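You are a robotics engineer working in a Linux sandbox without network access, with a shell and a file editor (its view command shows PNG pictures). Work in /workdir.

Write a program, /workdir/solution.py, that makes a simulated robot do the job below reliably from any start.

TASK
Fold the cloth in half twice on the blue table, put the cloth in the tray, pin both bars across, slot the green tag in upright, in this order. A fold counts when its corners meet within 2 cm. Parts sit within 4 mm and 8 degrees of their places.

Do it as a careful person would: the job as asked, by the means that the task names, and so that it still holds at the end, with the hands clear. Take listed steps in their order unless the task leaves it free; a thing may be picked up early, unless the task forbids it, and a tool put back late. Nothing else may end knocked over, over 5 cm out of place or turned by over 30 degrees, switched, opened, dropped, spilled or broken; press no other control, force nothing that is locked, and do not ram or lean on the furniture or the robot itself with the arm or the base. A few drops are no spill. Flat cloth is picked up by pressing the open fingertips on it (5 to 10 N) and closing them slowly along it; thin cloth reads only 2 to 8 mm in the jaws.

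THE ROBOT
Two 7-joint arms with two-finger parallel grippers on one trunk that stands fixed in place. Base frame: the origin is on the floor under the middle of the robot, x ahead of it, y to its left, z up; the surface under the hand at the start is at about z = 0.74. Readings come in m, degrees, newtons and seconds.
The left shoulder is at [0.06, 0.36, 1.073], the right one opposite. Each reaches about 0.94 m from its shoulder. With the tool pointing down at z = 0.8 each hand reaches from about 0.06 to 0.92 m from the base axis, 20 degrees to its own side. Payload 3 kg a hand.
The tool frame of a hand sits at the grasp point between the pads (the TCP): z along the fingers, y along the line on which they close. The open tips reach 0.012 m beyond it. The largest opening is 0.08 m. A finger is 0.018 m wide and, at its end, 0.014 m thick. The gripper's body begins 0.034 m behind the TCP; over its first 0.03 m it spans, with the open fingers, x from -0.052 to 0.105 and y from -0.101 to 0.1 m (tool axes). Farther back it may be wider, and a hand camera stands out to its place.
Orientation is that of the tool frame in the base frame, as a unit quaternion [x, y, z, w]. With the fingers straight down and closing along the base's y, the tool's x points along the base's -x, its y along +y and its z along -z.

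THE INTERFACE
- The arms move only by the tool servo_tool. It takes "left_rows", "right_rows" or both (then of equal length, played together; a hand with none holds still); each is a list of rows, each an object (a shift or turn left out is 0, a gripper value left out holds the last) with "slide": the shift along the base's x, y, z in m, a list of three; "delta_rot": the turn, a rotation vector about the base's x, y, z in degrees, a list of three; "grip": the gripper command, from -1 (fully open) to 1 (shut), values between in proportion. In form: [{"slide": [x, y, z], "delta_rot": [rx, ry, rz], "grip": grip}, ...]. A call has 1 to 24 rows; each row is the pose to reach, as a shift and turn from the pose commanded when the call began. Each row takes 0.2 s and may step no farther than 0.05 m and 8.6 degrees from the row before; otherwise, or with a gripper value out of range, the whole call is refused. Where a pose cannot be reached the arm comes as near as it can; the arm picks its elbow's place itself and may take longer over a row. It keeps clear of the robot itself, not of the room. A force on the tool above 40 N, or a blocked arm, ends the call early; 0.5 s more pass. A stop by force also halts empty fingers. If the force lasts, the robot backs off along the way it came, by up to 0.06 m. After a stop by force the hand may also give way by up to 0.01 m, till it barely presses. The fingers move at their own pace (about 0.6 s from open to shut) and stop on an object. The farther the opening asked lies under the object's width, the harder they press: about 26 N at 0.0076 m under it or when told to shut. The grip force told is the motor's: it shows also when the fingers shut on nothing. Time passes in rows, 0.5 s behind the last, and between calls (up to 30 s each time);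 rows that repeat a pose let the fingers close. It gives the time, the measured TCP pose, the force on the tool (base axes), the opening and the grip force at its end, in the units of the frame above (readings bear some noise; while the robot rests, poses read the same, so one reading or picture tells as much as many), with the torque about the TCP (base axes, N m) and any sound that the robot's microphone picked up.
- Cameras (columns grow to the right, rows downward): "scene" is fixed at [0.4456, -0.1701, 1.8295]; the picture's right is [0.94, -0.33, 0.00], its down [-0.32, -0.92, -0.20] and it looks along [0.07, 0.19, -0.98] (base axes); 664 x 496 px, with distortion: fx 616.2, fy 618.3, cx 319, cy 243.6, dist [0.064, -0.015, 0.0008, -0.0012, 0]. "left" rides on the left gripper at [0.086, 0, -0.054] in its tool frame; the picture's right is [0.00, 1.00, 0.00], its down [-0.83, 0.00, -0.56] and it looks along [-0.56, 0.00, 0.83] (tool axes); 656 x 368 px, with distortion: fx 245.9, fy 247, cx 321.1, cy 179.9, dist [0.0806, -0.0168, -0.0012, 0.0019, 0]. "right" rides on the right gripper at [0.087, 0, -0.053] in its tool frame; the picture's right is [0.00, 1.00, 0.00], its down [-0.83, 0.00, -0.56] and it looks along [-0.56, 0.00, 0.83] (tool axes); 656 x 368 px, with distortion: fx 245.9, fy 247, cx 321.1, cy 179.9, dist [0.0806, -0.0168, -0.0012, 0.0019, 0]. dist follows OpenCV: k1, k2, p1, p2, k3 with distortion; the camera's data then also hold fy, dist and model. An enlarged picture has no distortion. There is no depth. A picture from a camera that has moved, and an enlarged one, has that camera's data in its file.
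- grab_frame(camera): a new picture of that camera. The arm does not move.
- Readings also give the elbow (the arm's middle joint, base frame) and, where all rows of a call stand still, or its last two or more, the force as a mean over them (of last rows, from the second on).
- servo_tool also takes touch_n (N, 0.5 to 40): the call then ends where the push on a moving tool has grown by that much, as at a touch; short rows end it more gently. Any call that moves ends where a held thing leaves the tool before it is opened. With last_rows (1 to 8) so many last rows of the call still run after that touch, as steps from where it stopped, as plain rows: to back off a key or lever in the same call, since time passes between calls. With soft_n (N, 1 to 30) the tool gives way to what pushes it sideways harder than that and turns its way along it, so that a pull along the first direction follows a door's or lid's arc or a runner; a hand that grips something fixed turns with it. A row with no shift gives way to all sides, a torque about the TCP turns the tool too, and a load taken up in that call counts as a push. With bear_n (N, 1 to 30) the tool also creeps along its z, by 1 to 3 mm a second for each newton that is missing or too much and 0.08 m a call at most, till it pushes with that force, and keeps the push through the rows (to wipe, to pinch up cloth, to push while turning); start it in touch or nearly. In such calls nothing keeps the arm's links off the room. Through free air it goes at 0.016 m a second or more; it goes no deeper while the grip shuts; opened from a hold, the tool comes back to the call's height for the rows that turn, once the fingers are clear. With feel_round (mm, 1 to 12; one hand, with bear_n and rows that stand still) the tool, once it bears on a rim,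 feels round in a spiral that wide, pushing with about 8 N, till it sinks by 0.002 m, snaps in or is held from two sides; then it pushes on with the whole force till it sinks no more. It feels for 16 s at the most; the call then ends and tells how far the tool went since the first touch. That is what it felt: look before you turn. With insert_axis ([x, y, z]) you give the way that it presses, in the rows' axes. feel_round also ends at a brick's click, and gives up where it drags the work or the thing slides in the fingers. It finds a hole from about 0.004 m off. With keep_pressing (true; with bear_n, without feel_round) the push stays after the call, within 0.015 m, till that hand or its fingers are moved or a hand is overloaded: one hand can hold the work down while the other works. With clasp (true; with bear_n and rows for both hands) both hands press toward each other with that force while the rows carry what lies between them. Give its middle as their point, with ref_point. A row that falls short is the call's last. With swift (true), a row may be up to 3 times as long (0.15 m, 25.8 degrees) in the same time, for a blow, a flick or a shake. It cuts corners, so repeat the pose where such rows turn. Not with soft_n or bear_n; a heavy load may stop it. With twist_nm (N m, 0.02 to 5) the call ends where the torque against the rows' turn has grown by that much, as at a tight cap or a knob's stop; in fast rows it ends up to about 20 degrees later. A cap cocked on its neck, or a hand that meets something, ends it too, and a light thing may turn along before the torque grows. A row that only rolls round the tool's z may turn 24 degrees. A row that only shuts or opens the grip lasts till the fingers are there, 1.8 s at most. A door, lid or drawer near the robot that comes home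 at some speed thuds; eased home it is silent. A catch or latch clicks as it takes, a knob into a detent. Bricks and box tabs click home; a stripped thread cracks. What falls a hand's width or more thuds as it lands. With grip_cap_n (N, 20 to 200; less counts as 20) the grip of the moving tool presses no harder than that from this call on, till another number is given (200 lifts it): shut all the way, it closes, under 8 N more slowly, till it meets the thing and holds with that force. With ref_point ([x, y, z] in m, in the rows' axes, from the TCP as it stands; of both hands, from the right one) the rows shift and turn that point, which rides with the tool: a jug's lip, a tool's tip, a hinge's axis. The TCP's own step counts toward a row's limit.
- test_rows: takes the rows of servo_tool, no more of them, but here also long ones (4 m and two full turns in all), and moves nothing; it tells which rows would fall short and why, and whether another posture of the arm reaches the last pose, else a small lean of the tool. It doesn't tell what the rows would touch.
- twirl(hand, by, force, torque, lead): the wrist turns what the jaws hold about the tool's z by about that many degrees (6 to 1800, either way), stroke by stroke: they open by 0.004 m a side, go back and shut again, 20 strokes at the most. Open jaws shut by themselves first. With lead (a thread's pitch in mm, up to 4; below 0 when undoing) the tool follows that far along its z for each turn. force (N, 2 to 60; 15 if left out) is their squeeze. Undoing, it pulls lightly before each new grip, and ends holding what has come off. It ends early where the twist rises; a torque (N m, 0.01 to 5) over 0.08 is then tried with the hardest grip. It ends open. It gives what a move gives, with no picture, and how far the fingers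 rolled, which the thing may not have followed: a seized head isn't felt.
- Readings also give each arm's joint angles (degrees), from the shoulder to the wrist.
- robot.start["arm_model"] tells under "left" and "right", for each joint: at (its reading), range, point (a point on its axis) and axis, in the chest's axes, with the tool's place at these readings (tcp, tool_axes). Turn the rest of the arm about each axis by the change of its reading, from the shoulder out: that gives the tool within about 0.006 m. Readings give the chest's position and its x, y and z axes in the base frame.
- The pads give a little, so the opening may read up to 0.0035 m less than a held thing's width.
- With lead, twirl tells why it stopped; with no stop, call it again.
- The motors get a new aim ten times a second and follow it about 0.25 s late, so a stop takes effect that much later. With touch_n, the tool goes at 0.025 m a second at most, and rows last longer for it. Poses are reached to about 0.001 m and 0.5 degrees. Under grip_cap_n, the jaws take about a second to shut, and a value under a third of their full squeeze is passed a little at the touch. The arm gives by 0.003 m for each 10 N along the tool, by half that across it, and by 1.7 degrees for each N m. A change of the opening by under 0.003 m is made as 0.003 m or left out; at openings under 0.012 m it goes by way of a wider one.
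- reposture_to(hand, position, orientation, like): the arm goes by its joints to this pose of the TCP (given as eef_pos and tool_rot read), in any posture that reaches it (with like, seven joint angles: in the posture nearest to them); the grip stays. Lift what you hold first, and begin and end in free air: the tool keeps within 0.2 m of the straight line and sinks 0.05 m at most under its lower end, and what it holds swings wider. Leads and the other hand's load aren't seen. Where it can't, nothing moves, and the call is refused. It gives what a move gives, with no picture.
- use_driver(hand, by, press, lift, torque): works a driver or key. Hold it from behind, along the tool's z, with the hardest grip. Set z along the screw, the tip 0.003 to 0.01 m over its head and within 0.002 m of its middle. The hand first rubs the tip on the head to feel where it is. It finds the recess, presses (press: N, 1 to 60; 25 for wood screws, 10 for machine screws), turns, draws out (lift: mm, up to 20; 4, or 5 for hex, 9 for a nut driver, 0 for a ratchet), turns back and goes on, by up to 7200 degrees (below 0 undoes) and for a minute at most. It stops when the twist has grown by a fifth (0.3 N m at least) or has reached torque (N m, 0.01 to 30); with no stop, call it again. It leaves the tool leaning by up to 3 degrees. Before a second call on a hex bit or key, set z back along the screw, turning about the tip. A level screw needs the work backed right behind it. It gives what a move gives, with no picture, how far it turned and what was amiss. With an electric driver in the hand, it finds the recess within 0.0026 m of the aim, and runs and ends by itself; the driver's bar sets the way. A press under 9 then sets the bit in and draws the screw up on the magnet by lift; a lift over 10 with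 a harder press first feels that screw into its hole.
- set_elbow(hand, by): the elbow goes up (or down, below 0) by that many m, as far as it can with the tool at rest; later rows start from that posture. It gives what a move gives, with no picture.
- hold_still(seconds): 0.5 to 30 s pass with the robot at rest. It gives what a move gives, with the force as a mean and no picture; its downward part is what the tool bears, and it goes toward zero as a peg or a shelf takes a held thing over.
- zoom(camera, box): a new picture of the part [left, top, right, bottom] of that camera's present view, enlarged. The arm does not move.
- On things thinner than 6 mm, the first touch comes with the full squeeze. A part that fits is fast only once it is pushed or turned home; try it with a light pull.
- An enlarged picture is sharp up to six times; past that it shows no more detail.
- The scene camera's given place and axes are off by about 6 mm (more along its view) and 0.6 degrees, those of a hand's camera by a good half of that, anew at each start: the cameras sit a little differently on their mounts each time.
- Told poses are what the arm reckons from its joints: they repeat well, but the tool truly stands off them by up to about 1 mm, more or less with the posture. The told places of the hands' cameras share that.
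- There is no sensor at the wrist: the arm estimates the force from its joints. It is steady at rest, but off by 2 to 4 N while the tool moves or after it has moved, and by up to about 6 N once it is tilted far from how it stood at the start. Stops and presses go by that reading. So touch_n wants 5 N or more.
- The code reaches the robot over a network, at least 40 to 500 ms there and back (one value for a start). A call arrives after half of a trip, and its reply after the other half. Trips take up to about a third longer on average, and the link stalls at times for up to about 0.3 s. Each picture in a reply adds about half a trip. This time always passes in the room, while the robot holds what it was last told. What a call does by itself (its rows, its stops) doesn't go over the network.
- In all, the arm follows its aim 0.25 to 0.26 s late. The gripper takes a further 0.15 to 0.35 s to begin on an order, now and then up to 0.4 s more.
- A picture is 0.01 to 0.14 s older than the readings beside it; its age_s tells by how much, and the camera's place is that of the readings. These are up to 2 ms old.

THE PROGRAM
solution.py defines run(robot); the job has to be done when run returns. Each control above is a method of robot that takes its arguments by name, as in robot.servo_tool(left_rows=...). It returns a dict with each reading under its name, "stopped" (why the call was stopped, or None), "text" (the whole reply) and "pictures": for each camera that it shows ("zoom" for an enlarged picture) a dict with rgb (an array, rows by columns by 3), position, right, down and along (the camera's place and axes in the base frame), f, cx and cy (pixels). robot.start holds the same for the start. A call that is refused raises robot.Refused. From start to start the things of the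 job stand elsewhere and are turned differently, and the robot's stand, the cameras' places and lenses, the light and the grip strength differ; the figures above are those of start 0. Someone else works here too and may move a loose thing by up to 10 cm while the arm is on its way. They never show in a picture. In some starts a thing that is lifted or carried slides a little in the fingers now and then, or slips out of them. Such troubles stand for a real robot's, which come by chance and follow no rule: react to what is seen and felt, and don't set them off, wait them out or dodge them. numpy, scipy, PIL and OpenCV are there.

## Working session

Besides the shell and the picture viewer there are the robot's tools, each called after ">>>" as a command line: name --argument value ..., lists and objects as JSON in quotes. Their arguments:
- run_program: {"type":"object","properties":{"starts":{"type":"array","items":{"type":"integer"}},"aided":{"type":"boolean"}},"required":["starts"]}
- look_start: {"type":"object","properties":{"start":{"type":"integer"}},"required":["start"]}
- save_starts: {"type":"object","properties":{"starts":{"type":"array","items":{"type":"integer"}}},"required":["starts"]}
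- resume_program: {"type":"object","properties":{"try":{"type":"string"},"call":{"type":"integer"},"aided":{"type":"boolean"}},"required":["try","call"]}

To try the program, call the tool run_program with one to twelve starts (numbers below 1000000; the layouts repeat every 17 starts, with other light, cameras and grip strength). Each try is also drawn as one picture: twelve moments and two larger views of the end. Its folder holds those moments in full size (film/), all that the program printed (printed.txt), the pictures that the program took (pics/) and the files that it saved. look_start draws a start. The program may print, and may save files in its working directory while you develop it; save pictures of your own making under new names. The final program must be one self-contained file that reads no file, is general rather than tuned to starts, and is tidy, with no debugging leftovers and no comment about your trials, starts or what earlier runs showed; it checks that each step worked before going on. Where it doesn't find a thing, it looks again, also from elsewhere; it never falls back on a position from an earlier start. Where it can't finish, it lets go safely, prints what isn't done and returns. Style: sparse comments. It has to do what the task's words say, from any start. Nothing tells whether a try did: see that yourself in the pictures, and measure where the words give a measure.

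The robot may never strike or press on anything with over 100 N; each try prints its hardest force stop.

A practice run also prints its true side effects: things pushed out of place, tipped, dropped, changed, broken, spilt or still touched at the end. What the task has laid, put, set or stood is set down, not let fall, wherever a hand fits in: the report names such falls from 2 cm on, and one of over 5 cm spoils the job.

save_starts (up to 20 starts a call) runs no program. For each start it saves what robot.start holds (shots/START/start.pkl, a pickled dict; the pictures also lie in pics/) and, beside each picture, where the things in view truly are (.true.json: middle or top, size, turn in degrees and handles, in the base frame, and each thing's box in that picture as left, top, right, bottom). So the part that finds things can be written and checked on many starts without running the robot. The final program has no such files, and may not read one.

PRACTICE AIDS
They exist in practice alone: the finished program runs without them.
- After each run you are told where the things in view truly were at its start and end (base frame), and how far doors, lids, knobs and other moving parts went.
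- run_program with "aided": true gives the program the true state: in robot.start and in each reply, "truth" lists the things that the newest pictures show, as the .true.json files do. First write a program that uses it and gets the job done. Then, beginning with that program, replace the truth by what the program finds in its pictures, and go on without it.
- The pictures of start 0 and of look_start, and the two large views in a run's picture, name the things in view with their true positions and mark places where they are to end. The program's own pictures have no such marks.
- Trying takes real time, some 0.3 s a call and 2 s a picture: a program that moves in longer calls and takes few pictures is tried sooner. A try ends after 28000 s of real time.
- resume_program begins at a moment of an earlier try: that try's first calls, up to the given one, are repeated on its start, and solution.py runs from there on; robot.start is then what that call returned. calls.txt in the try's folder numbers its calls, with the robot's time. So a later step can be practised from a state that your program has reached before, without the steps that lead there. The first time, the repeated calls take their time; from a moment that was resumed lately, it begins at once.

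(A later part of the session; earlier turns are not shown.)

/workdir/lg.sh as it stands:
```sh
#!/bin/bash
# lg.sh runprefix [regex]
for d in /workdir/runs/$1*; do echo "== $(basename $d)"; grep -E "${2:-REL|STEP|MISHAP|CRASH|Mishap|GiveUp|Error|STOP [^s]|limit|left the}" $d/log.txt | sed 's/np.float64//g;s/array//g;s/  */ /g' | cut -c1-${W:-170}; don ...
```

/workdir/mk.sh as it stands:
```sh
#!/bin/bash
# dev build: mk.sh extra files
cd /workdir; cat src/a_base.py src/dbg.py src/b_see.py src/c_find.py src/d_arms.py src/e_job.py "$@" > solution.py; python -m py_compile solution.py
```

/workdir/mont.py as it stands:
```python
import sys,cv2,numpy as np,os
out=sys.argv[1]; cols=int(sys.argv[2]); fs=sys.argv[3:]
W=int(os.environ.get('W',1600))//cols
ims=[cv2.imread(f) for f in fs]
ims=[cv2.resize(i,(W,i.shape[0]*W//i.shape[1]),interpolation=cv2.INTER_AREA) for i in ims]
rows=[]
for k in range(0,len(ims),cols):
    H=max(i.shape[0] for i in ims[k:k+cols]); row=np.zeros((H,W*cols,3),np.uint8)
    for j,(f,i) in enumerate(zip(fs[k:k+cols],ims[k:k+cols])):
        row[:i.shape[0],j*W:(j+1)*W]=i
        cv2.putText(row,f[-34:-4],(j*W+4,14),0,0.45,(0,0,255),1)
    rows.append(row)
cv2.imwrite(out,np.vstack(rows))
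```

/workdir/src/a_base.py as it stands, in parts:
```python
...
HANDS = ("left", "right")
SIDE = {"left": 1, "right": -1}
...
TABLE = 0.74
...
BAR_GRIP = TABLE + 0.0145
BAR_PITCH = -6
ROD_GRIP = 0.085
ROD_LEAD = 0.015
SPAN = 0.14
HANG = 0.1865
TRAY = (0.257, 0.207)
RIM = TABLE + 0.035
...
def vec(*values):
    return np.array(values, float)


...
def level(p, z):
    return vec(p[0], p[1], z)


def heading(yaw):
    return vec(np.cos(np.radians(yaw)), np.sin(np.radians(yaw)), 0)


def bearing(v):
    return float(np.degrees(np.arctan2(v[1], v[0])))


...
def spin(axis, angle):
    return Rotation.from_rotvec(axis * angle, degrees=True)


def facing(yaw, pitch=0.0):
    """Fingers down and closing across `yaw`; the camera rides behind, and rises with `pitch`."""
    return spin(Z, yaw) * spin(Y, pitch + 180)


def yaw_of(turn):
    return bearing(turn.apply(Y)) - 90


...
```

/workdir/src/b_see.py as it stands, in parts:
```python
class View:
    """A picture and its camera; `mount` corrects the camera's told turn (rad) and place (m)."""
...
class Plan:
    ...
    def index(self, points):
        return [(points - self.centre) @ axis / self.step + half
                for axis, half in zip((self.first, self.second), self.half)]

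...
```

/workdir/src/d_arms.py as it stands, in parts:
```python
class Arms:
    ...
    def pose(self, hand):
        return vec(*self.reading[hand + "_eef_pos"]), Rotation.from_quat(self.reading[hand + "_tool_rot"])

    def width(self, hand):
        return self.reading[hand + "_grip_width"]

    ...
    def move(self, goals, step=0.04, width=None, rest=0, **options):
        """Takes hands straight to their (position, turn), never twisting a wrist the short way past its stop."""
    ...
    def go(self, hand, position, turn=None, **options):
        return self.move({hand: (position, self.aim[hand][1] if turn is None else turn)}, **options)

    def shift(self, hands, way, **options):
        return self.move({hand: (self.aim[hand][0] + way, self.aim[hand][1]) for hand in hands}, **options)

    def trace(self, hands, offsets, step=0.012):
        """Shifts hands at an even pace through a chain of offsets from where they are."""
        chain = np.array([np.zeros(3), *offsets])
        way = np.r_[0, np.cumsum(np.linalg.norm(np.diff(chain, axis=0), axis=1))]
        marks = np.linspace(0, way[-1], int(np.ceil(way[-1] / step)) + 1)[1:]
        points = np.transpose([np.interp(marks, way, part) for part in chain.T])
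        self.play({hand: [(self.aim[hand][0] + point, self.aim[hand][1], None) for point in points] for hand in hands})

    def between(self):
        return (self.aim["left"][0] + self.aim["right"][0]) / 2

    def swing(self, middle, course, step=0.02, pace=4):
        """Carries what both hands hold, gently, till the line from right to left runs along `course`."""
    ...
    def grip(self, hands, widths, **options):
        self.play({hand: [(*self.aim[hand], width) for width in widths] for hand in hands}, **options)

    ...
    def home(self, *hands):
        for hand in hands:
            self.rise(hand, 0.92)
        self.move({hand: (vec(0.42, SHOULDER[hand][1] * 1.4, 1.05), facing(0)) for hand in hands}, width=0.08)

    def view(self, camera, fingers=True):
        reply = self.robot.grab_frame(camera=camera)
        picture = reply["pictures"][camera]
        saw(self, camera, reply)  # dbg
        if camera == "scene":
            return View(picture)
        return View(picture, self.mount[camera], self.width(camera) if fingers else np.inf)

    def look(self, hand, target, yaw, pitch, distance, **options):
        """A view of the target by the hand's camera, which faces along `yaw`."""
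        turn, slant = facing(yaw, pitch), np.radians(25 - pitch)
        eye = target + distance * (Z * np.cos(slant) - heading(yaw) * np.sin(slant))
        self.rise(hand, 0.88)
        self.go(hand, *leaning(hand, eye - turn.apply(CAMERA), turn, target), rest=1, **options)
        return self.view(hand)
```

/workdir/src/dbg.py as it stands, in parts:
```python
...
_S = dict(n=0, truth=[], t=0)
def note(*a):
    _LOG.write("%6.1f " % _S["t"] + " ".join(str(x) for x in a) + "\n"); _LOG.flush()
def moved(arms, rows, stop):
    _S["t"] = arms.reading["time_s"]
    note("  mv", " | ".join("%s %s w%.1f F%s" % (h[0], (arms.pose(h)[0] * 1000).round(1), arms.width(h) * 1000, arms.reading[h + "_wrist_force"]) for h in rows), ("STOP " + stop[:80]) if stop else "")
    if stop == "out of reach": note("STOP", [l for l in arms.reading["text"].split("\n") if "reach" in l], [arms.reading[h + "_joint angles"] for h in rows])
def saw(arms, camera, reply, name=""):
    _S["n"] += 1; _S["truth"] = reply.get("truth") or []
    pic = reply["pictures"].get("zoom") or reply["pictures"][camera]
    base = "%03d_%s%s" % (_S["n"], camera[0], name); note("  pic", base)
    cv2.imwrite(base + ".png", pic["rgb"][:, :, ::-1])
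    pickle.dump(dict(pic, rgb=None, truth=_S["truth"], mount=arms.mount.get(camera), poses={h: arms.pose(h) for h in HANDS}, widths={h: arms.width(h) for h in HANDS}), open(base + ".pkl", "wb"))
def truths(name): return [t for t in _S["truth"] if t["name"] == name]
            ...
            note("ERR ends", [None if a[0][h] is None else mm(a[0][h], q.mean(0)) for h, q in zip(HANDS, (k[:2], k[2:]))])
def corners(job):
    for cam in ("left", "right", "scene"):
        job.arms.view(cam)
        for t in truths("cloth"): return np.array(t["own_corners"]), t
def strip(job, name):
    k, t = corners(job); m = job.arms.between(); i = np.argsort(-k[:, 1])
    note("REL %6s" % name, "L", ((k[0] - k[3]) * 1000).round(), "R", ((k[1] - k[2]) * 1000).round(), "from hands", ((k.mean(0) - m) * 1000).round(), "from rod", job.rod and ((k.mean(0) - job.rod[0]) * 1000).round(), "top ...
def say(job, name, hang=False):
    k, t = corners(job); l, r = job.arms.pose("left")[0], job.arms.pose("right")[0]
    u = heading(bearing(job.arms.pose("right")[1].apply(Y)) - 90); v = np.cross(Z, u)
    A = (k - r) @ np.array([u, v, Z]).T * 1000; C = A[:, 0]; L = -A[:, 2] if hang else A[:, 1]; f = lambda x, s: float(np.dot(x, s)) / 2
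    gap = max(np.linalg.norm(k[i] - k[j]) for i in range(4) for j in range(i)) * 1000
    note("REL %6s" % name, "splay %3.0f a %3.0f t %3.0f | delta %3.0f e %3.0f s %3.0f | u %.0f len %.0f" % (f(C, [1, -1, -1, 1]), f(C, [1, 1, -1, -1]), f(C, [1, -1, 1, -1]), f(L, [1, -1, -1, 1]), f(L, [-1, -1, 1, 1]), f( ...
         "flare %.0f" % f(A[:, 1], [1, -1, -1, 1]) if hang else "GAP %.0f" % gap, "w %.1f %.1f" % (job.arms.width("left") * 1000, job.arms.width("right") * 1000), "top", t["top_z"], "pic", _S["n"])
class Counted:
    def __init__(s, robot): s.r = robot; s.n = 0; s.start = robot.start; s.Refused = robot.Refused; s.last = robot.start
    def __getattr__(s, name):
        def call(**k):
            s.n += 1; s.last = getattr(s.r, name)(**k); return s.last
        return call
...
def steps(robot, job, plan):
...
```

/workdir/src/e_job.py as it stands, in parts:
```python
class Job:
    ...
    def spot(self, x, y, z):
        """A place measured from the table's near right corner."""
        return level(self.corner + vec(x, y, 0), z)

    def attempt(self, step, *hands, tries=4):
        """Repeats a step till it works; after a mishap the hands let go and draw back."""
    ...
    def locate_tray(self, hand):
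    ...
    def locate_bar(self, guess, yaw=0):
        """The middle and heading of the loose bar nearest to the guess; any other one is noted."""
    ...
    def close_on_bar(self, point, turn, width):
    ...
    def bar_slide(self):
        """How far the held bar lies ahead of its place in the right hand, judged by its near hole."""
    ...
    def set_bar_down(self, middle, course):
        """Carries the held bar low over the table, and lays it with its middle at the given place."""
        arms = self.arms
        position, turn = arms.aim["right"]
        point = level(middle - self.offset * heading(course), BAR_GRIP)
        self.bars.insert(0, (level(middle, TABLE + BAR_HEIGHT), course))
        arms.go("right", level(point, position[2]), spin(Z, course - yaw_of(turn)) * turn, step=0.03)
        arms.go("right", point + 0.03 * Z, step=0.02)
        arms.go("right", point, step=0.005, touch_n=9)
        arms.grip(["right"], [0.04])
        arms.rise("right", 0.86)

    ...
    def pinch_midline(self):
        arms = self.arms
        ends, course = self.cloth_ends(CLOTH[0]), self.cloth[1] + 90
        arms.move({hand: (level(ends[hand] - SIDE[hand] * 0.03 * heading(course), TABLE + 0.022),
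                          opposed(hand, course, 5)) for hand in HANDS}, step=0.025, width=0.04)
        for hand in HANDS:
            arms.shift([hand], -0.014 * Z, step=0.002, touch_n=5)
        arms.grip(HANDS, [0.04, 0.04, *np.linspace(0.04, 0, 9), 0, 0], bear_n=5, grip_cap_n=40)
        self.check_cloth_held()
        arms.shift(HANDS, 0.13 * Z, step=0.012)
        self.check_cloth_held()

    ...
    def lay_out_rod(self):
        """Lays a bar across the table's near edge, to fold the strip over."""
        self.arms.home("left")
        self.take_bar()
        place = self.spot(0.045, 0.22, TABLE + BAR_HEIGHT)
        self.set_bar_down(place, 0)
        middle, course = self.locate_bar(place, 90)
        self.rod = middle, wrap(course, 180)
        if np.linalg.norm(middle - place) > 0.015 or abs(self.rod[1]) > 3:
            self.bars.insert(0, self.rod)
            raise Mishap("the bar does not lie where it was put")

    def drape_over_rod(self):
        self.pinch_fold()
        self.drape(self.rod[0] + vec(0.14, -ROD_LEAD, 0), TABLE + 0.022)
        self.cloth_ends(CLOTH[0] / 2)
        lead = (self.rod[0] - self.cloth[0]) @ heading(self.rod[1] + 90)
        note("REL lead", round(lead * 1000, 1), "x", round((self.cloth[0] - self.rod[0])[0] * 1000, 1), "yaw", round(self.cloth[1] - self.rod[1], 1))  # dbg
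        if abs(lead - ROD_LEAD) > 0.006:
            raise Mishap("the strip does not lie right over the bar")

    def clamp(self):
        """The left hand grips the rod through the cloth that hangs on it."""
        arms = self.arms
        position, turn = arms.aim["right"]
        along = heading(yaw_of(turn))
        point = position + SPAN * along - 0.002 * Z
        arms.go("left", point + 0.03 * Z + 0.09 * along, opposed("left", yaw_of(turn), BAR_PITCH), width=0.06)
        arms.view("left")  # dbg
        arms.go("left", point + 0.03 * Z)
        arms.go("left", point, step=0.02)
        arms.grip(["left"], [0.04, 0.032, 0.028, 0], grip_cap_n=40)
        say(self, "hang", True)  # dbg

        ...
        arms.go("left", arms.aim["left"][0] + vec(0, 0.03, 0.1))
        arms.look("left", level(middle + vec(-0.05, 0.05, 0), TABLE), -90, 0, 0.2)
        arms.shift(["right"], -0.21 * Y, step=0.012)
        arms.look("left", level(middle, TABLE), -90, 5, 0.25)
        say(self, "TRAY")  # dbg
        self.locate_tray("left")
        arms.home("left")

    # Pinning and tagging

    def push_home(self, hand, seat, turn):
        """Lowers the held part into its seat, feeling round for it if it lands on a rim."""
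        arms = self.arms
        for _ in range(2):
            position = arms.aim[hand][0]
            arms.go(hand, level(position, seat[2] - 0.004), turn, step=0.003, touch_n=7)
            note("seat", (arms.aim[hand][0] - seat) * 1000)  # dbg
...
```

```bash
cd /workdir; cp -r src src_bak2; python - <<'E'
import re
def sub(f,a,b):
    s=open(f).read(); assert s.count(a)==1,(f,a,s.count(a)); open(f,'w').write(s.replace(a,b))
sub('src/a_base.py','SPAN = 0.14\nHANG = 0.1865\n','SPAN = 0.16\nEDGE = 0.205\nLEGS = 0.33\n')
sub('src/d_arms.py','''    def look(self,''','''    def zoom(self, hand, box):
        reply = self.robot.zoom(camera=hand, box=box)
        saw(self, hand, reply, "z")  # dbg
        return View(reply["pictures"]["zoom"], self.mount[hand])

    def raise_elbow(self, hand):
        self.reading = self.robot.set_elbow(hand=hand, by=0.3)
        moved(self, [hand], "elbow")  # dbg

    def look(self,''')
sub('src/dbg.py','''"%s %s w%.1f F%s" % (h[0], (arms.pose(h)[0] * 1000).round(1), arms.width(h) * 1000, arms.reading[h + "_wrist_force"])''','''"%s %s w%.1f F%s J%s" % (h[0], (arms.pose(h)[0] * 1000).round(1), arms.width(h) * 1000, np.round(arms.reading[h + "_wrist_force"]).astype(int), np.round(arms.reading[h + "_joint angles"]).astype(int))''')
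sub('src/dbg.py','''    _S["t"] = arms.reading["time_s"]
''','''    _S["t"] = arms.reading["time_s"]; _S["truth"] = arms.reading.get("truth") or []
''')
s=open('src/dbg.py').read()
i=s.index('def corners(job)'); j=s.index('class Counted')
s=s[:i]+'''def corners(job):
    for cam in (None, "left", "right", "scene"):
        if cam: job.arms.view(cam)
        for t in truths("cloth"): return np.array(t["own_corners"]), t
def strip(job, name):
    if "truth" not in job.arms.reading: return
    k, t = corners(job)
    note("REL %6s" % name, "L", ((k[0] - k[3]) * 1000).round(), "R", ((k[1] - k[2]) * 1000).round(), "from rod", job.rod and ((k.mean(0) - job.rod[0]) * 1000).round(), "top", t["top_z"])
def say(job, name):
    if "truth" not in job.arms.reading: return
    k, t = corners(job); k = k[[3, 0, 1, 2]]; r, q = job.arms.pose("right"); u = heading(yaw_of(q)); v = np.cross(u, Z)
    gap = max(np.linalg.norm(k[i] - k[j]) for i in range(4) for j in range(i)) * 1000
    f = lambda a: " ".join("%4.0f" % (x * 1000) for x in a)
    note("REL %-7s" % name, "x", f((k - r) @ v), "| u", f((k - r) @ u), "| L", f(r[2] - k[:, 2]), "| GAP %.0f" % gap, "top", t["top_z"], "p%d" % _S["n"])
'''+s[j:]
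open('src/dbg.py','w').write(s)
s=open('src/e_job.py').read()
i=s.index('    def clamp(self)'); j=s.index('    # Pinning and tagging')
s=s[:i]+'''    def rod_axes(self):
        """The way the held rod points, and the way that the cloth is laid down across it."""
        course = yaw_of(self.arms.aim["right"][1])
        return heading(course), heading(course - 90)

    def clamp(self):
        """Measures the longer leg of the hanging cloth; then the left hand grips the rod through the cloth."""
        arms = self.arms
        position, (along, _) = arms.aim["right"][0], self.rod_axes()
        point = position + SPAN * along - 0.002 * Z
        arms.go("left", point + 0.03 * Z + 0.09 * along, facing(bearing(-along), BAR_PITCH), width=0.06, rest=2)
        arms.zoom("left", [240, 90, 400, 230])
        say(self, "A")  # dbg
        arms.go("left", point + 0.03 * Z)
        arms.go("left", point, step=0.02, rest=2)
        arms.zoom("left", [240, 10, 400, 150])
        say(self, "B")  # dbg
        self.leg = position[2] - corners(self)[0][1:3, 2].mean()
        arms.grip(["left"], [0.04, 0.032, 0.028, 0], grip_cap_n=40)
        say(self, "hang")  # dbg

    def lift_rod(self):
        arms = self.arms
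        middle, course = self.rod
        self.offset = ROD_GRIP
        point = level(middle - ROD_GRIP * heading(course), BAR_GRIP + 0.001)
        arms.move({"left": (level(point + vec(0.24, 0.12, 0), 0.98), facing(-135)),
                   "right": (level(point + vec(0.05, -0.06, 0), 0.96), facing(30))}, width=0.046)
        arms.move({"left": (level(point + 0.26 * X, 0.995), facing(-180, BAR_PITCH)),
                   "right": (level(point, 0.93), facing(course, BAR_PITCH))})
        self.close_on_bar(point, facing(course, BAR_PITCH), 0.04)
        self.bar_slide()  # dbg
        arms.go("right", level(point, 0.965), step=0.012)
        self.bar_slide()  # dbg
        self.clamp()
        arms.swing(self.spot(0.08, 0.21, 0.964), 90, 0.025, 5)
        arms.raise_elbow("right")
        self.hanging = dict(arms.aim)

    def lay(self, floor):
        """Lays the hanging cloth down: the longer leg is trailed till it lies flat, and the other set on it."""
        arms = self.arms
        along, ahead = self.rod_axes()
        arms.zoom("left", [240, 10, 400, 150])
        say(self, "C")  # dbg
        k = corners(self)[0]
        back = k[[0, 3]][np.argmax(k[[0, 3]] @ along)] - arms.between()
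        touch = (floor + self.leg - arms.between()[2]) * Z
        arms.trace(HANDS, [touch + 0.009 * Z, touch + 0.04 * ahead - 0.011 * Z, touch + 0.07 * ahead - 0.019 * Z])
        miss = (k[1:3] @ along).max() * along - arms.between() - back
        for _ in range(3):
            side = np.clip(miss @ along / 0.4, -0.03, 0.03) * along
            arms.trace(HANDS, [side + 0.012 * ahead, side - 0.018 * ahead], 0.01)
            arms.zoom("left", [240, 10, 400, 150])
            say(self, "hover")  # dbg
            k = corners(self)[0]
            miss = (k[1:3] @ along).max() * along + (k[1:3] @ ahead).min() * ahead - arms.between() - back
            if abs(miss @ along) < 0.003:
                break
            arms.shift(HANDS, 0.02 * ahead, step=0.01)
            miss -= 0.02 * ahead
        over = (miss @ ahead + 0.002) * ahead
        short = LEGS - self.leg
        land = over + (floor + short - arms.between()[2]) * Z
        arms.trace(HANDS, [over, land, land + 0.015 * (ahead - Z), level(land + (short - 0.075) * ahead, 0.812 - arms.between()[2])])
        say(self, "laid")  # dbg

    def fold_crosswise(self):
        arms = self.arms
        self.lay(TABLE)
        arms.trace(HANDS, [vec(0.012, 0, -0.03), vec(0.016, 0, -0.049)])
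        say(self, "down")  # dbg
        arms.grip(["left"], [0.05])
        arms.go("left", arms.aim["left"][0] + vec(0, 0.03, 0.1))
        arms.look("left", level(arms.aim["right"][0] + vec(-0.11, EDGE, 0), TABLE), -90, 0, 0.2)
        say(self, "TABLE")  # dbg

    def take_up_again(self):
        arms = self.arms
        position, turn = arms.aim["right"]
        self.locate_tray("left")
        arms.go("left", level(position + vec(-0.13, SPAN + 0.1, 0), 0.995), self.hanging["left"][1])
        arms.go("right", level(position + 0.04 * X, 0.765), spin(Y, 27) * turn, step=0.006)
        say(self, "pushed")  # dbg
        arms.trace(["right"], [vec(x, 0, z - 0.765) for x, z in ((0.01, 0.79), (-0.03, 0.85), (-0.09, 0.92), (-0.13, 0.96))])
        arms.go("right", level(arms.aim["right"][0] - 0.02 * X, 0.965), turn, step=0.015)
        self.clamp()

    def put_in_tray(self):
        arms = self.arms
        middle, yaw = self.tray
        arms.swing(level(middle + spin(Z, yaw).apply(vec(-0.095, 0.065 - EDGE + SPAN / 2, 0)), 0.985), yaw + 90)
        self.lay(TABLE + 0.004)
        arms.grip(["left"], [0.05])
        arms.go("left", arms.aim["left"][0] + vec(0, 0.03, 0.1))
        arms.look("left", level(middle + vec(-0.05, 0.05, 0), TABLE), -90, 0, 0.2)
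        say(self, "free")  # dbg
        arms.shift(["right"], -0.19 * self.rod_axes()[0], step=0.012)
        arms.look("left", level(middle, TABLE), -90, 5, 0.25)
        say(self, "TRAY")  # dbg
        self.locate_tray("left")
        arms.home("left")

'''+s[j:]
s=s.replace("self.rod[0] + vec(0.14, -ROD_LEAD, 0)","self.rod[0] + vec(EDGE - 0.045, -ROD_LEAD, 0)")
s=s.replace('''        arms.go("right", level(point, position[2]), spin(Z, course - yaw_of(turn)) * turn, step=0.03)
''','''        turn = spin(Z, course - yaw_of(turn)) * turn
        arms.go("right", level(self.spot(0.16, 0.2, 0), position[2] + 0.06), turn, step=0.03)
        arms.go("right", level(point, position[2]), step=0.03)
''')
s=s.replace("middle, course = self.locate_bar(place, 90)","middle, course = self.locate_bar(place)")
s=s.replace('''(level(ends[hand] - SIDE[hand] * 0.03 * heading(course), TABLE + 0.022),''','''(level(ends[hand] - SIDE[hand] * 0.03 * heading(course) + 0.003 * heading(course - 90), TABLE + 0.022),''')
open('src/e_job.py','w').write(s)
E
cat > dev/r2.py <<'E'


def run(robot):
    robot = Counted(robot); job = Job(robot); arms = job.arms
    A = lambda n, *h: (n, lambda: job.attempt(getattr(job, n), *h))
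    P = lambda n: (n, getattr(job, n))
    try:
        steps(robot, job, [P("prepare"), A("fold_lengthwise", *HANDS), A("lay_out_rod", "right"), A("drape_over_rod", *HANDS), P("lift_rod"), P("fold_crosswise"), P("take_up_again"), P("put_in_tray"), ("pin_bars", lambda: 0)])
    except Exception:
        import traceback; note("CRASH", traceback.format_exc()[-500:])
E
./mk.sh dev/r2.py
```

```text
(no output)
```

>>> run_program --starts '[2,8]' --aided true

```text
start 2: the program ran to its end; ended at 168 s after 69 calls; force stops 0; side effects: none; picture: runs/078_start2/film.png
truly, at the start (base frame, m): cloth middle [0.58, -0.229, 0.741], its own corners [[0.445, -0.042, 0.741], [0.446, -0.402, 0.742], [0.706, -0.411, 0.741], [0.705, -0.051, 0.741]], 100% lying open; blue table top [0.699, 0.215, 0.74], turned -90.0 degrees; tray top [0.595, 0.115, 0.744], turned -90.0 degrees; keeper bar middle [0.741, -0.248, 0.748], turned -88.0 degrees; keeper bar middle [0.829, -0.295, 0.748], turned 100.0 degrees; green tag middle [0.755, -0.07, 0.78], turned -90.0 degrees; brown mailer front wall middle [0.477, 0.61, 0.741], turned to 0.0 degrees (shut 90.0, open 0.0); brown mailer right front ear middle [0.478, 0.482, 0.741], turned to -0.0 degrees (shut 90.0, open 0.0); brown mailer middle [0.57, 0.61, 0.741], turned -90.0 degrees; brown mailer left front ear middle [0.478, 0.739, 0.741], turned to -0.0 degrees (shut 90.0, open 0.0); brown mailer right outer wall middle [0.57, 0.478, 0.741], turned to 0.0 degrees (shut 90.0, open 0.0); brown mailer right wall top middle [0.57, 0.445, 0.741], turned to 0.0 degrees (shut 90.0, open 0.0); brown mailer left outer wall middle [0.57, 0.743, 0.741], turned to 0.0 degrees (shut 90.0, open 0.0); brown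 mailer right inner wall middle [0.57, 0.414, 0.741], turned to 0.0 degrees (shut 90.0, open 0.0); brown mailer back wall middle [0.663, 0.61, 0.741], turned to -0.0 degrees (shut 90.0, open 0.0); brown mailer left wall top middle [0.57, 0.775, 0.741], turned to 0.0 degrees (shut 90.0, open 0.0)
truly, at the end (base frame, m): cloth middle [0.492, -0.25, 0.746], its own corners [[0.561, -0.072, 0.741], [0.508, -0.418, 0.742], [0.544, -0.43, 0.741], [0.564, -0.085, 0.743]], 51% lying open; blue table top [0.699, 0.215, 0.74], turned -90.0 degrees; tray top [0.595, 0.115, 0.744], turned -90.0 degrees; keeper bar middle [0.442, -0.231, 0.748], turned -180.0 degrees; keeper bar middle [0.829, -0.295, 0.748], turned 100.0 degrees; green tag middle [0.755, -0.07, 0.78], turned -90.0 degrees; red tag middle [0.815, -0.07, 0.78], turned -90.0 degrees; tray middle [0.589, 0.115, 0.767], turned -90.0 degrees; label roll middle [0.94, -0.155, 0.76], turned 90.0 degrees; label roll middle [0.948, -0.23, 0.76], turned 90.0 degrees; label roll middle [0.94, -0.305, 0.76], turned 90.0 degrees; label roll middle [0.948, -0.38, 0.76], turned 90.0 degrees
truly, parts that move: brown mailer front wall turns from 90 (shut) to 0 (open) degrees: 0 at the start, 0 to 0 on the way, 0 at the end; brown mailer right front ear turns from 90 (shut) to 0 (open) degrees: -0 at the start, -0 to -0 on the way, -0 at the end; brown mailer left front ear turns from 90 (shut) to 0 (open) degrees: -0 at the start, -0 to -0 on the way, -0 at the end; brown mailer right outer wall turns from 90 (shut) to 0 (open) degrees: 0 at the start, 0 to 0 on the way, 0 at the end; brown mailer right wall top turns from 90 (shut) to 0 (open) degrees: 0 at the start, 0 to 0 on the way, 0 at the end; brown mailer left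 outer wall turns from 90 (shut) to 0 (open) degrees: 0 at the start, 0 to 0 on the way, 0 at the end; brown mailer right inner wall turns from 90 (shut) to 0 (open) degrees: 0 at the start, 0 to 0 on the way, 0 at the end; brown mailer back wall turns from 90 (shut) to 0 (open) degrees: -0 at the start, -0 to -0 on the way, -0 at the end

start 8: the program ran to its end; ended at 177 s after 75 calls; force stops 0; side effects: none; picture: runs/078_start8/film.png
truly, at the start (base frame, m): cloth middle [0.508, -0.187, 0.741], its own corners [[0.381, 0.005, 0.741], [0.367, -0.355, 0.742], [0.626, -0.374, 0.741], [0.64, -0.015, 0.741]], 100% lying open; blue table top [0.649, 0.265, 0.74], turned -90.0 degrees; tray top [0.545, 0.165, 0.744], turned -90.0 degrees; keeper bar middle [0.807, -0.222, 0.748], turned -88.0 degrees; keeper bar middle [0.74, -0.226, 0.748], turned -100.0 degrees; green tag middle [0.705, -0.02, 0.78], turned -90.0 degrees; tray middle [0.539, 0.165, 0.767], turned -90.0 degrees; swatch pad middle [0.6, 0.365, 0.752], turned -180.0 degrees; leaflet middle [0.843, 0.275, 0.873], turned -90.0 degrees; binding roll middle [0.46, 0.365, 0.756], turned 90.0 degrees; red tag middle [0.765, -0.02, 0.78], turned -90.0 degrees; brown mailer right inner wall middle [0.52, 0.463, 0.741], turned to 0.0 degrees (shut 90.0, open 0.0); brown mailer right wall top middle [0.52, 0.495, 0.741], turned to 0.0 degrees (shut 90.0, open 0.0); brown mailer right back ear middle [0.612, 0.532, 0.741], turned to 0.0 degrees (shut 90.0, open 0.0); brown mailer right outer wall middle [0.52, 0.527, 0.741], turned to 0.0 degrees (shut 90.0, open 0.0); label roll middle [0.89, -0.255, 0.76], turned 90.0 degrees
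truly, at the end (base frame, m): cloth middle [0.45, -0.197, 0.747], its own corners [[0.509, -0.027, 0.741], [0.512, -0.351, 0.741], [0.514, -0.361, 0.742], [0.505, -0.038, 0.743]], 49% lying open; blue table top [0.649, 0.265, 0.74], turned -90.0 degrees; tray top [0.545, 0.165, 0.744], turned -90.0 degrees; keeper bar middle [0.807, -0.222, 0.748], turned -88.0 degrees; keeper bar middle [0.387, -0.171, 0.748], turned 172.0 degrees; green tag middle [0.705, -0.02, 0.78], turned -90.0 degrees; red tag middle [0.765, -0.02, 0.78], turned -90.0 degrees; label roll middle [0.898, -0.18, 0.76], turned 90.0 degrees; label roll middle [0.89, -0.255, 0.76], turned 90.0 degrees; label roll middle [0.89, -0.105, 0.76], turned 90.0 degrees; tray middle [0.539, 0.165, 0.767], turned -90.0 degrees; label roll middle [0.898, -0.33, 0.76], turned 90.0 degrees
truly, parts that move: brown mailer right inner wall turns from 90 (shut) to 0 (open) degrees: 0 at the start, 0 to 0 on the way, 0 at the end; brown mailer right wall top turns from 90 (shut) to 0 (open) degrees: 0 at the start, 0 to 0 on the way, 0 at the end; brown mailer right back ear turns from 90 (shut) to 0 (open) degrees: 0 at the start, 0 to 0 on the way, 0 at the end; brown mailer right outer wall turns from 90 (shut) to 0 (open) degrees: 0 at the start, 0 to 0 on the way, 0 at the end; brown mailer front wall turns from 90 (shut) to 0 (open) degrees: 0 at the start, 0 to 0 on the way, 0 at the end; brown mailer back wall turns from 90 (shut) to 0 (open) degrees: -0 at the start, -0 to -0 on the way, -0 at the end; brown mailer right front ear turns from 90 (shut) to 0 (open) degrees: -0 at the start, -0 to -0 on the way, -0 at the end
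```

```bash
cd /workdir; ./lg.sh 078
```

```text
== 078_start2
 0.0 STEP prepare call 0
 39.5 STEP fold_lengthwise call 18
 76.5 REL draped L [ 3. 8. -2.] R [-36. 10. 0.] from rod None top 0.756
 76.5 STEP lay_out_rod call 31
 117.3 STEP drape_over_rod call 52
 158.0 REL draped L [-3. 13. -2.] R [-36. 12. 1.] from rod [101. -21. -14.] top 0.771
 160.3 REL lead 18.0 x 46.9 yaw -3.0
 160.3 STEP lift_rod call 67
 167.9 mv l [ 612.3 -200.5 987.7] w46.0 F[ 1 3 -1] J[ 41 63 10 32 -6 88 -123] | r [ 365.1 -239.9 932.7] w46.0 F[ 1 -1 1] J[ 46 -30 -30 170 -28 35 37] STOP out of reach
 167.9 STOP ['left hand out of reach, approached as far as the arm can: row 6 (row 6: the arm is stretched; short by 0.013 m and 4.0 degrees)'] [[41.0, 62.7, 10.5, 32.2, 
 167.9 CRASH width)
 raise Mishap(stop)
<run_path>.Mishap: out of reach
== 078_start8
 0.0 STEP prepare call 0
 37.5 STEP fold_lengthwise call 18
 83.5 REL draped L [ 0. 10. -2.] R [-3. 11. -1.] from rod None top 0.756
 83.5 STEP lay_out_rod call 31
 123.4 STEP drape_over_rod call 52
 158.6 REL draped L [ 4. 11. -2.] R [-2. 10. -1.] from rod [121. -13. -14.] top 0.771
 160.1 REL lead 14.3 x 57.6 yaw -0.1
 160.1 STEP lift_rod call 67
 176.7 mv r [ 305.8 -180.2 823.8] w0.0 F[1 0 0] J[ 74 -3 -48 172 -42 6 68] STOP stopped in row 6 (right hand): the held thing left the tool; the commanded pose 
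 176.7 CRASH ^^^^^^^^^^^^^^^^^^^^^
 raise Mishap(stop)
<run_path>.Mishap: stopped in row 6 (right hand): the held thing left the tool; the commanded pose is now the measured one
```

```bash
cd /workdir; W=150 ./lg.sh 078_start8 "mv r|pic|HELD|in hand|STEP" | sed -n '/lay_out_rod/,$p' | cut -c1-110; W=200 ./lg.sh 078_start2 "." | sed -n '/fold_lengthwise/,/lay_out_rod/p'
```

```text
 83.5 STEP lay_out_rod call 31
 92.0 mv r [ 528.2 -327.5 878.5] w40.3 F[2 0 2] J[ 33 8 -28 143 -3 30 -82] 
 95.4 mv r [ 725.6 -217. 955.7] w80.0 F[ 1 -1 1] J[ 36 37 -31 87 20 67 0] 
 95.4 pic 010_r
 99.8 mv r [ 724. -310.8 822.8] w33.3 F[0 0 1] J[ 15 40 -13 100 22 41 -91] 
 101.4 mv r [ 724.3 -310.6 778.3] w33.3 F[ 2 -1 1] J[ 14 45 -11 99 23 37 -92] 
 103.5 mv r [ 724.5 -310.6 753.4] w33.3 F[1 0 1] J[ 13 48 -10 98 23 35 -93] 
 105.0 mv r [ 724.5 -310.6 753.3] w21.7 F[ 0 -1 1] J[ 13 48 -10 98 23 35 -93] 
 105.0 pic 011_r
 105.0 in hand [4. 0.25 0. ]
 105.0 HELD keeper bar [86. -0.3 -5.3] yaw 0.2 tilt 0 [0.74, 0.756]
 107.3 mv r [ 724.1 -310.7 792.5] w21.7 F[ 0 0 -1] J[ 15 43 -12 99 23 39 -92] 
 110.4 mv r [ 508.2 -200. 852.6] w21.7 F[2 0 0] J[ 64 14 -40 145 20 20 6] 
 112.9 mv r [ 304.1 -179.7 793.5] w21.7 F[2 0 0] J[ 67 8 -20 173 23 -5 24] 
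 113.9 mv r [ 304.8 -179.8 783.6] w21.7 F[-1 0 0] J[ 57 11 -12 172 19 -7 26] 
 116.6 mv r [ 304. -179.5 753.6] w21.7 F[ 1 -1 0] J[ 47 20 -4 170 14 -15 30] STOP stopped in row 7 (right hand
 117.9 mv r [ 304.1 -179.6 753.6] w39.5 F[ 0 -2 1] J[ 46 19 -3 170 13 -14 31] 
 120.6 mv r [ 304.6 -179.3 859.4] w39.5 F[1 0 0] J[ 79 -19 -56 172 -56 22 76] 
 121.7 mv r [ 304.5 -179.8 880.2] w39.5 F[ 0 0 -1] J[ 77 -27 -53 172 -54 30 74] 
 123.4 mv r [ 379.3 -179.2 958. ] w79.6 F[0 0 1] J[ 86 -35 -61 154 -33 55 54] 
 123.4 pic 012_r
 123.4 STEP drape_over_rod call 52
 130.4 pic 013_l
 130.4 pic 014_r
 160.1 pic 015_l
 160.1 pic 016_r
 160.1 STEP lift_rod call 67
 169.0 mv r [ 306.1 -180.7 826.2] w40.1 F[1 0 2] J[ 69 -4 -42 172 -41 7 67] 
 170.4 mv r [ 306.1 -181.4 780.9] w40.1 F[1 0 1] J[ 61 12 -30 171 -27 -7 59] 
 172.5 mv r [ 306. -180.9 755.5] w40.1 F[ 0 -2 2] J[ 59 20 -26 169 -27 -13 60] 
 173.9 mv r [ 305.9 -180.8 755.5] w21.7 F[ 1 -1 2] J[ 59 20 -26 169 -27 -13 60] 
 173.9 pic 017_r
 173.9 in hand [-1.5 -1. -0. ]
 173.9 HELD keeper bar [86.1 0.3 -7.5] yaw 0.7 tilt 0 [0.74, 0.756]
 176.7 mv r [ 305.8 -180.2 823.8] w0.0 F[1 0 0] J[ 74 -3 -48 172 -42 6 68] STOP stopped in row 6 (right hand):
 39.5 STEP fold_lengthwise call 18
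 47.1 mv l [578.6 -76.3 860.1] w80.0 F[1 3 2] J[ 44 39 -4 94 -2 51 -48] | r [ 578.9 -376.2 860.2] w80.0 F[1 1 1] J[ 27 18 -27 134 5 30 -93] 
 47.1 pic 008_l
 47.1 pic 009_r
 47.1 end width 262
 47.1 end width 263
 47.1 ERR ends [([ 1.5, -1.8]), ([0.5, 3. ])]
 50.1 mv l [579.9 -78. 761.6] w40.0 F[1 1 1] J[ 44 50 -4 91 0 43 -48] | r [ 579.1 -373.4 762.1] w40.0 F[0 2 0] J[ 20 32 -18 131 13 19 -98] 
 52.5 mv l [579.4 -78.1 753.9] w40.0 F[1 3 2] J[ 44 51 -4 90 0 42 -48] STOP stopped in row 7 (left hand): the force on the tool changed by as much as was as
 54.6 mv r [ 579. -373.8 754.9] w40.0 F[0 0 2] J[ 20 33 -18 131 14 18 -98] STOP stopped in row 6 (right hand): the force on the tool changed by as much as was a
 61.5 mv l [579.9 -78.5 753.7] w2.2 F[2 1 5] J[ 44 51 -4 90 0 42 -48] | r [ 579.6 -373.3 754.6] w2.4 F[0 0 4] J[ 19 33 -17 130 14 19 -98] 
 64.6 mv l [578.9 -77.8 880.6] w2.2 F[ 1 1 -1] J[ 44 37 -4 93 -2 53 -48] | r [ 578.8 -373.8 883.4] w2.4 F[-1 0 0] J[ 25 14 -25 134 2 34 -91] 
 68.2 mv l [729.3 -81.8 878.6] w2.2 F[2 3 1] J[ 36 60 -4 54 -1 62 -55] | r [ 729.8 -378. 880.9] w2.4 F[0 1 1] J[ 18 36 -21 99 10 47 -96] 
 73.2 mv l [579.5 -81.9 756.6] w2.2 F[0 2 3] J[ 45 51 -4 89 -1 44 -48] | r [ 579.7 -377.7 759.3] w2.4 F[2 0 3] J[ 20 32 -18 131 13 19 -98] 
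 74.9 mv l [579.4 -82. 756.6] w40.4 F[0 2 2] J[ 45 51 -4 89 -1 44 -48] | r [ 579.5 -377.7 759. ] w40.4 F[1 0 2] J[ 20 32 -18 131 13 19 -98] 
 76.5 mv l [579.4 -82. 856.2] w40.4 F[2 3 1] J[ 44 40 -4 92 -2 52 -48] | r [ 579.6 -378. 858.6] w40.4 F[1 0 0] J[ 26 18 -26 134 5 30 -94] 
 76.5 REL draped L [ 3. 8. -2.] R [-36. 10. 0.] from rod None top 0.756
 76.5 STEP lay_out_rod call 31
```

```bash
cd /workdir; ls runs/078_start2/*.png | tr '\n' ' '; python mont.py view/a.png 2 runs/078_start2/009_r.png runs/078_start2/01[0-9]_r.png
```

```text
runs/078_start2/001_s.png runs/078_start2/002_l.png runs/078_start2/003_l.png runs/078_start2/004_l.png runs/078_start2/005_r.png runs/078_start2/006_r.png runs/078_start2/007_r.png runs/078_start2/008_l.png runs/078_start2/009_r.png runs/078_start2/010_r.png runs/078_start2/011_r.png runs/078_start2/012_r.png runs/078_start2/013_l.png runs/078_start2/014_r.png runs/078_start2/015_l.png runs/078_start2/016_r.png runs/078_start2/film.png 
```

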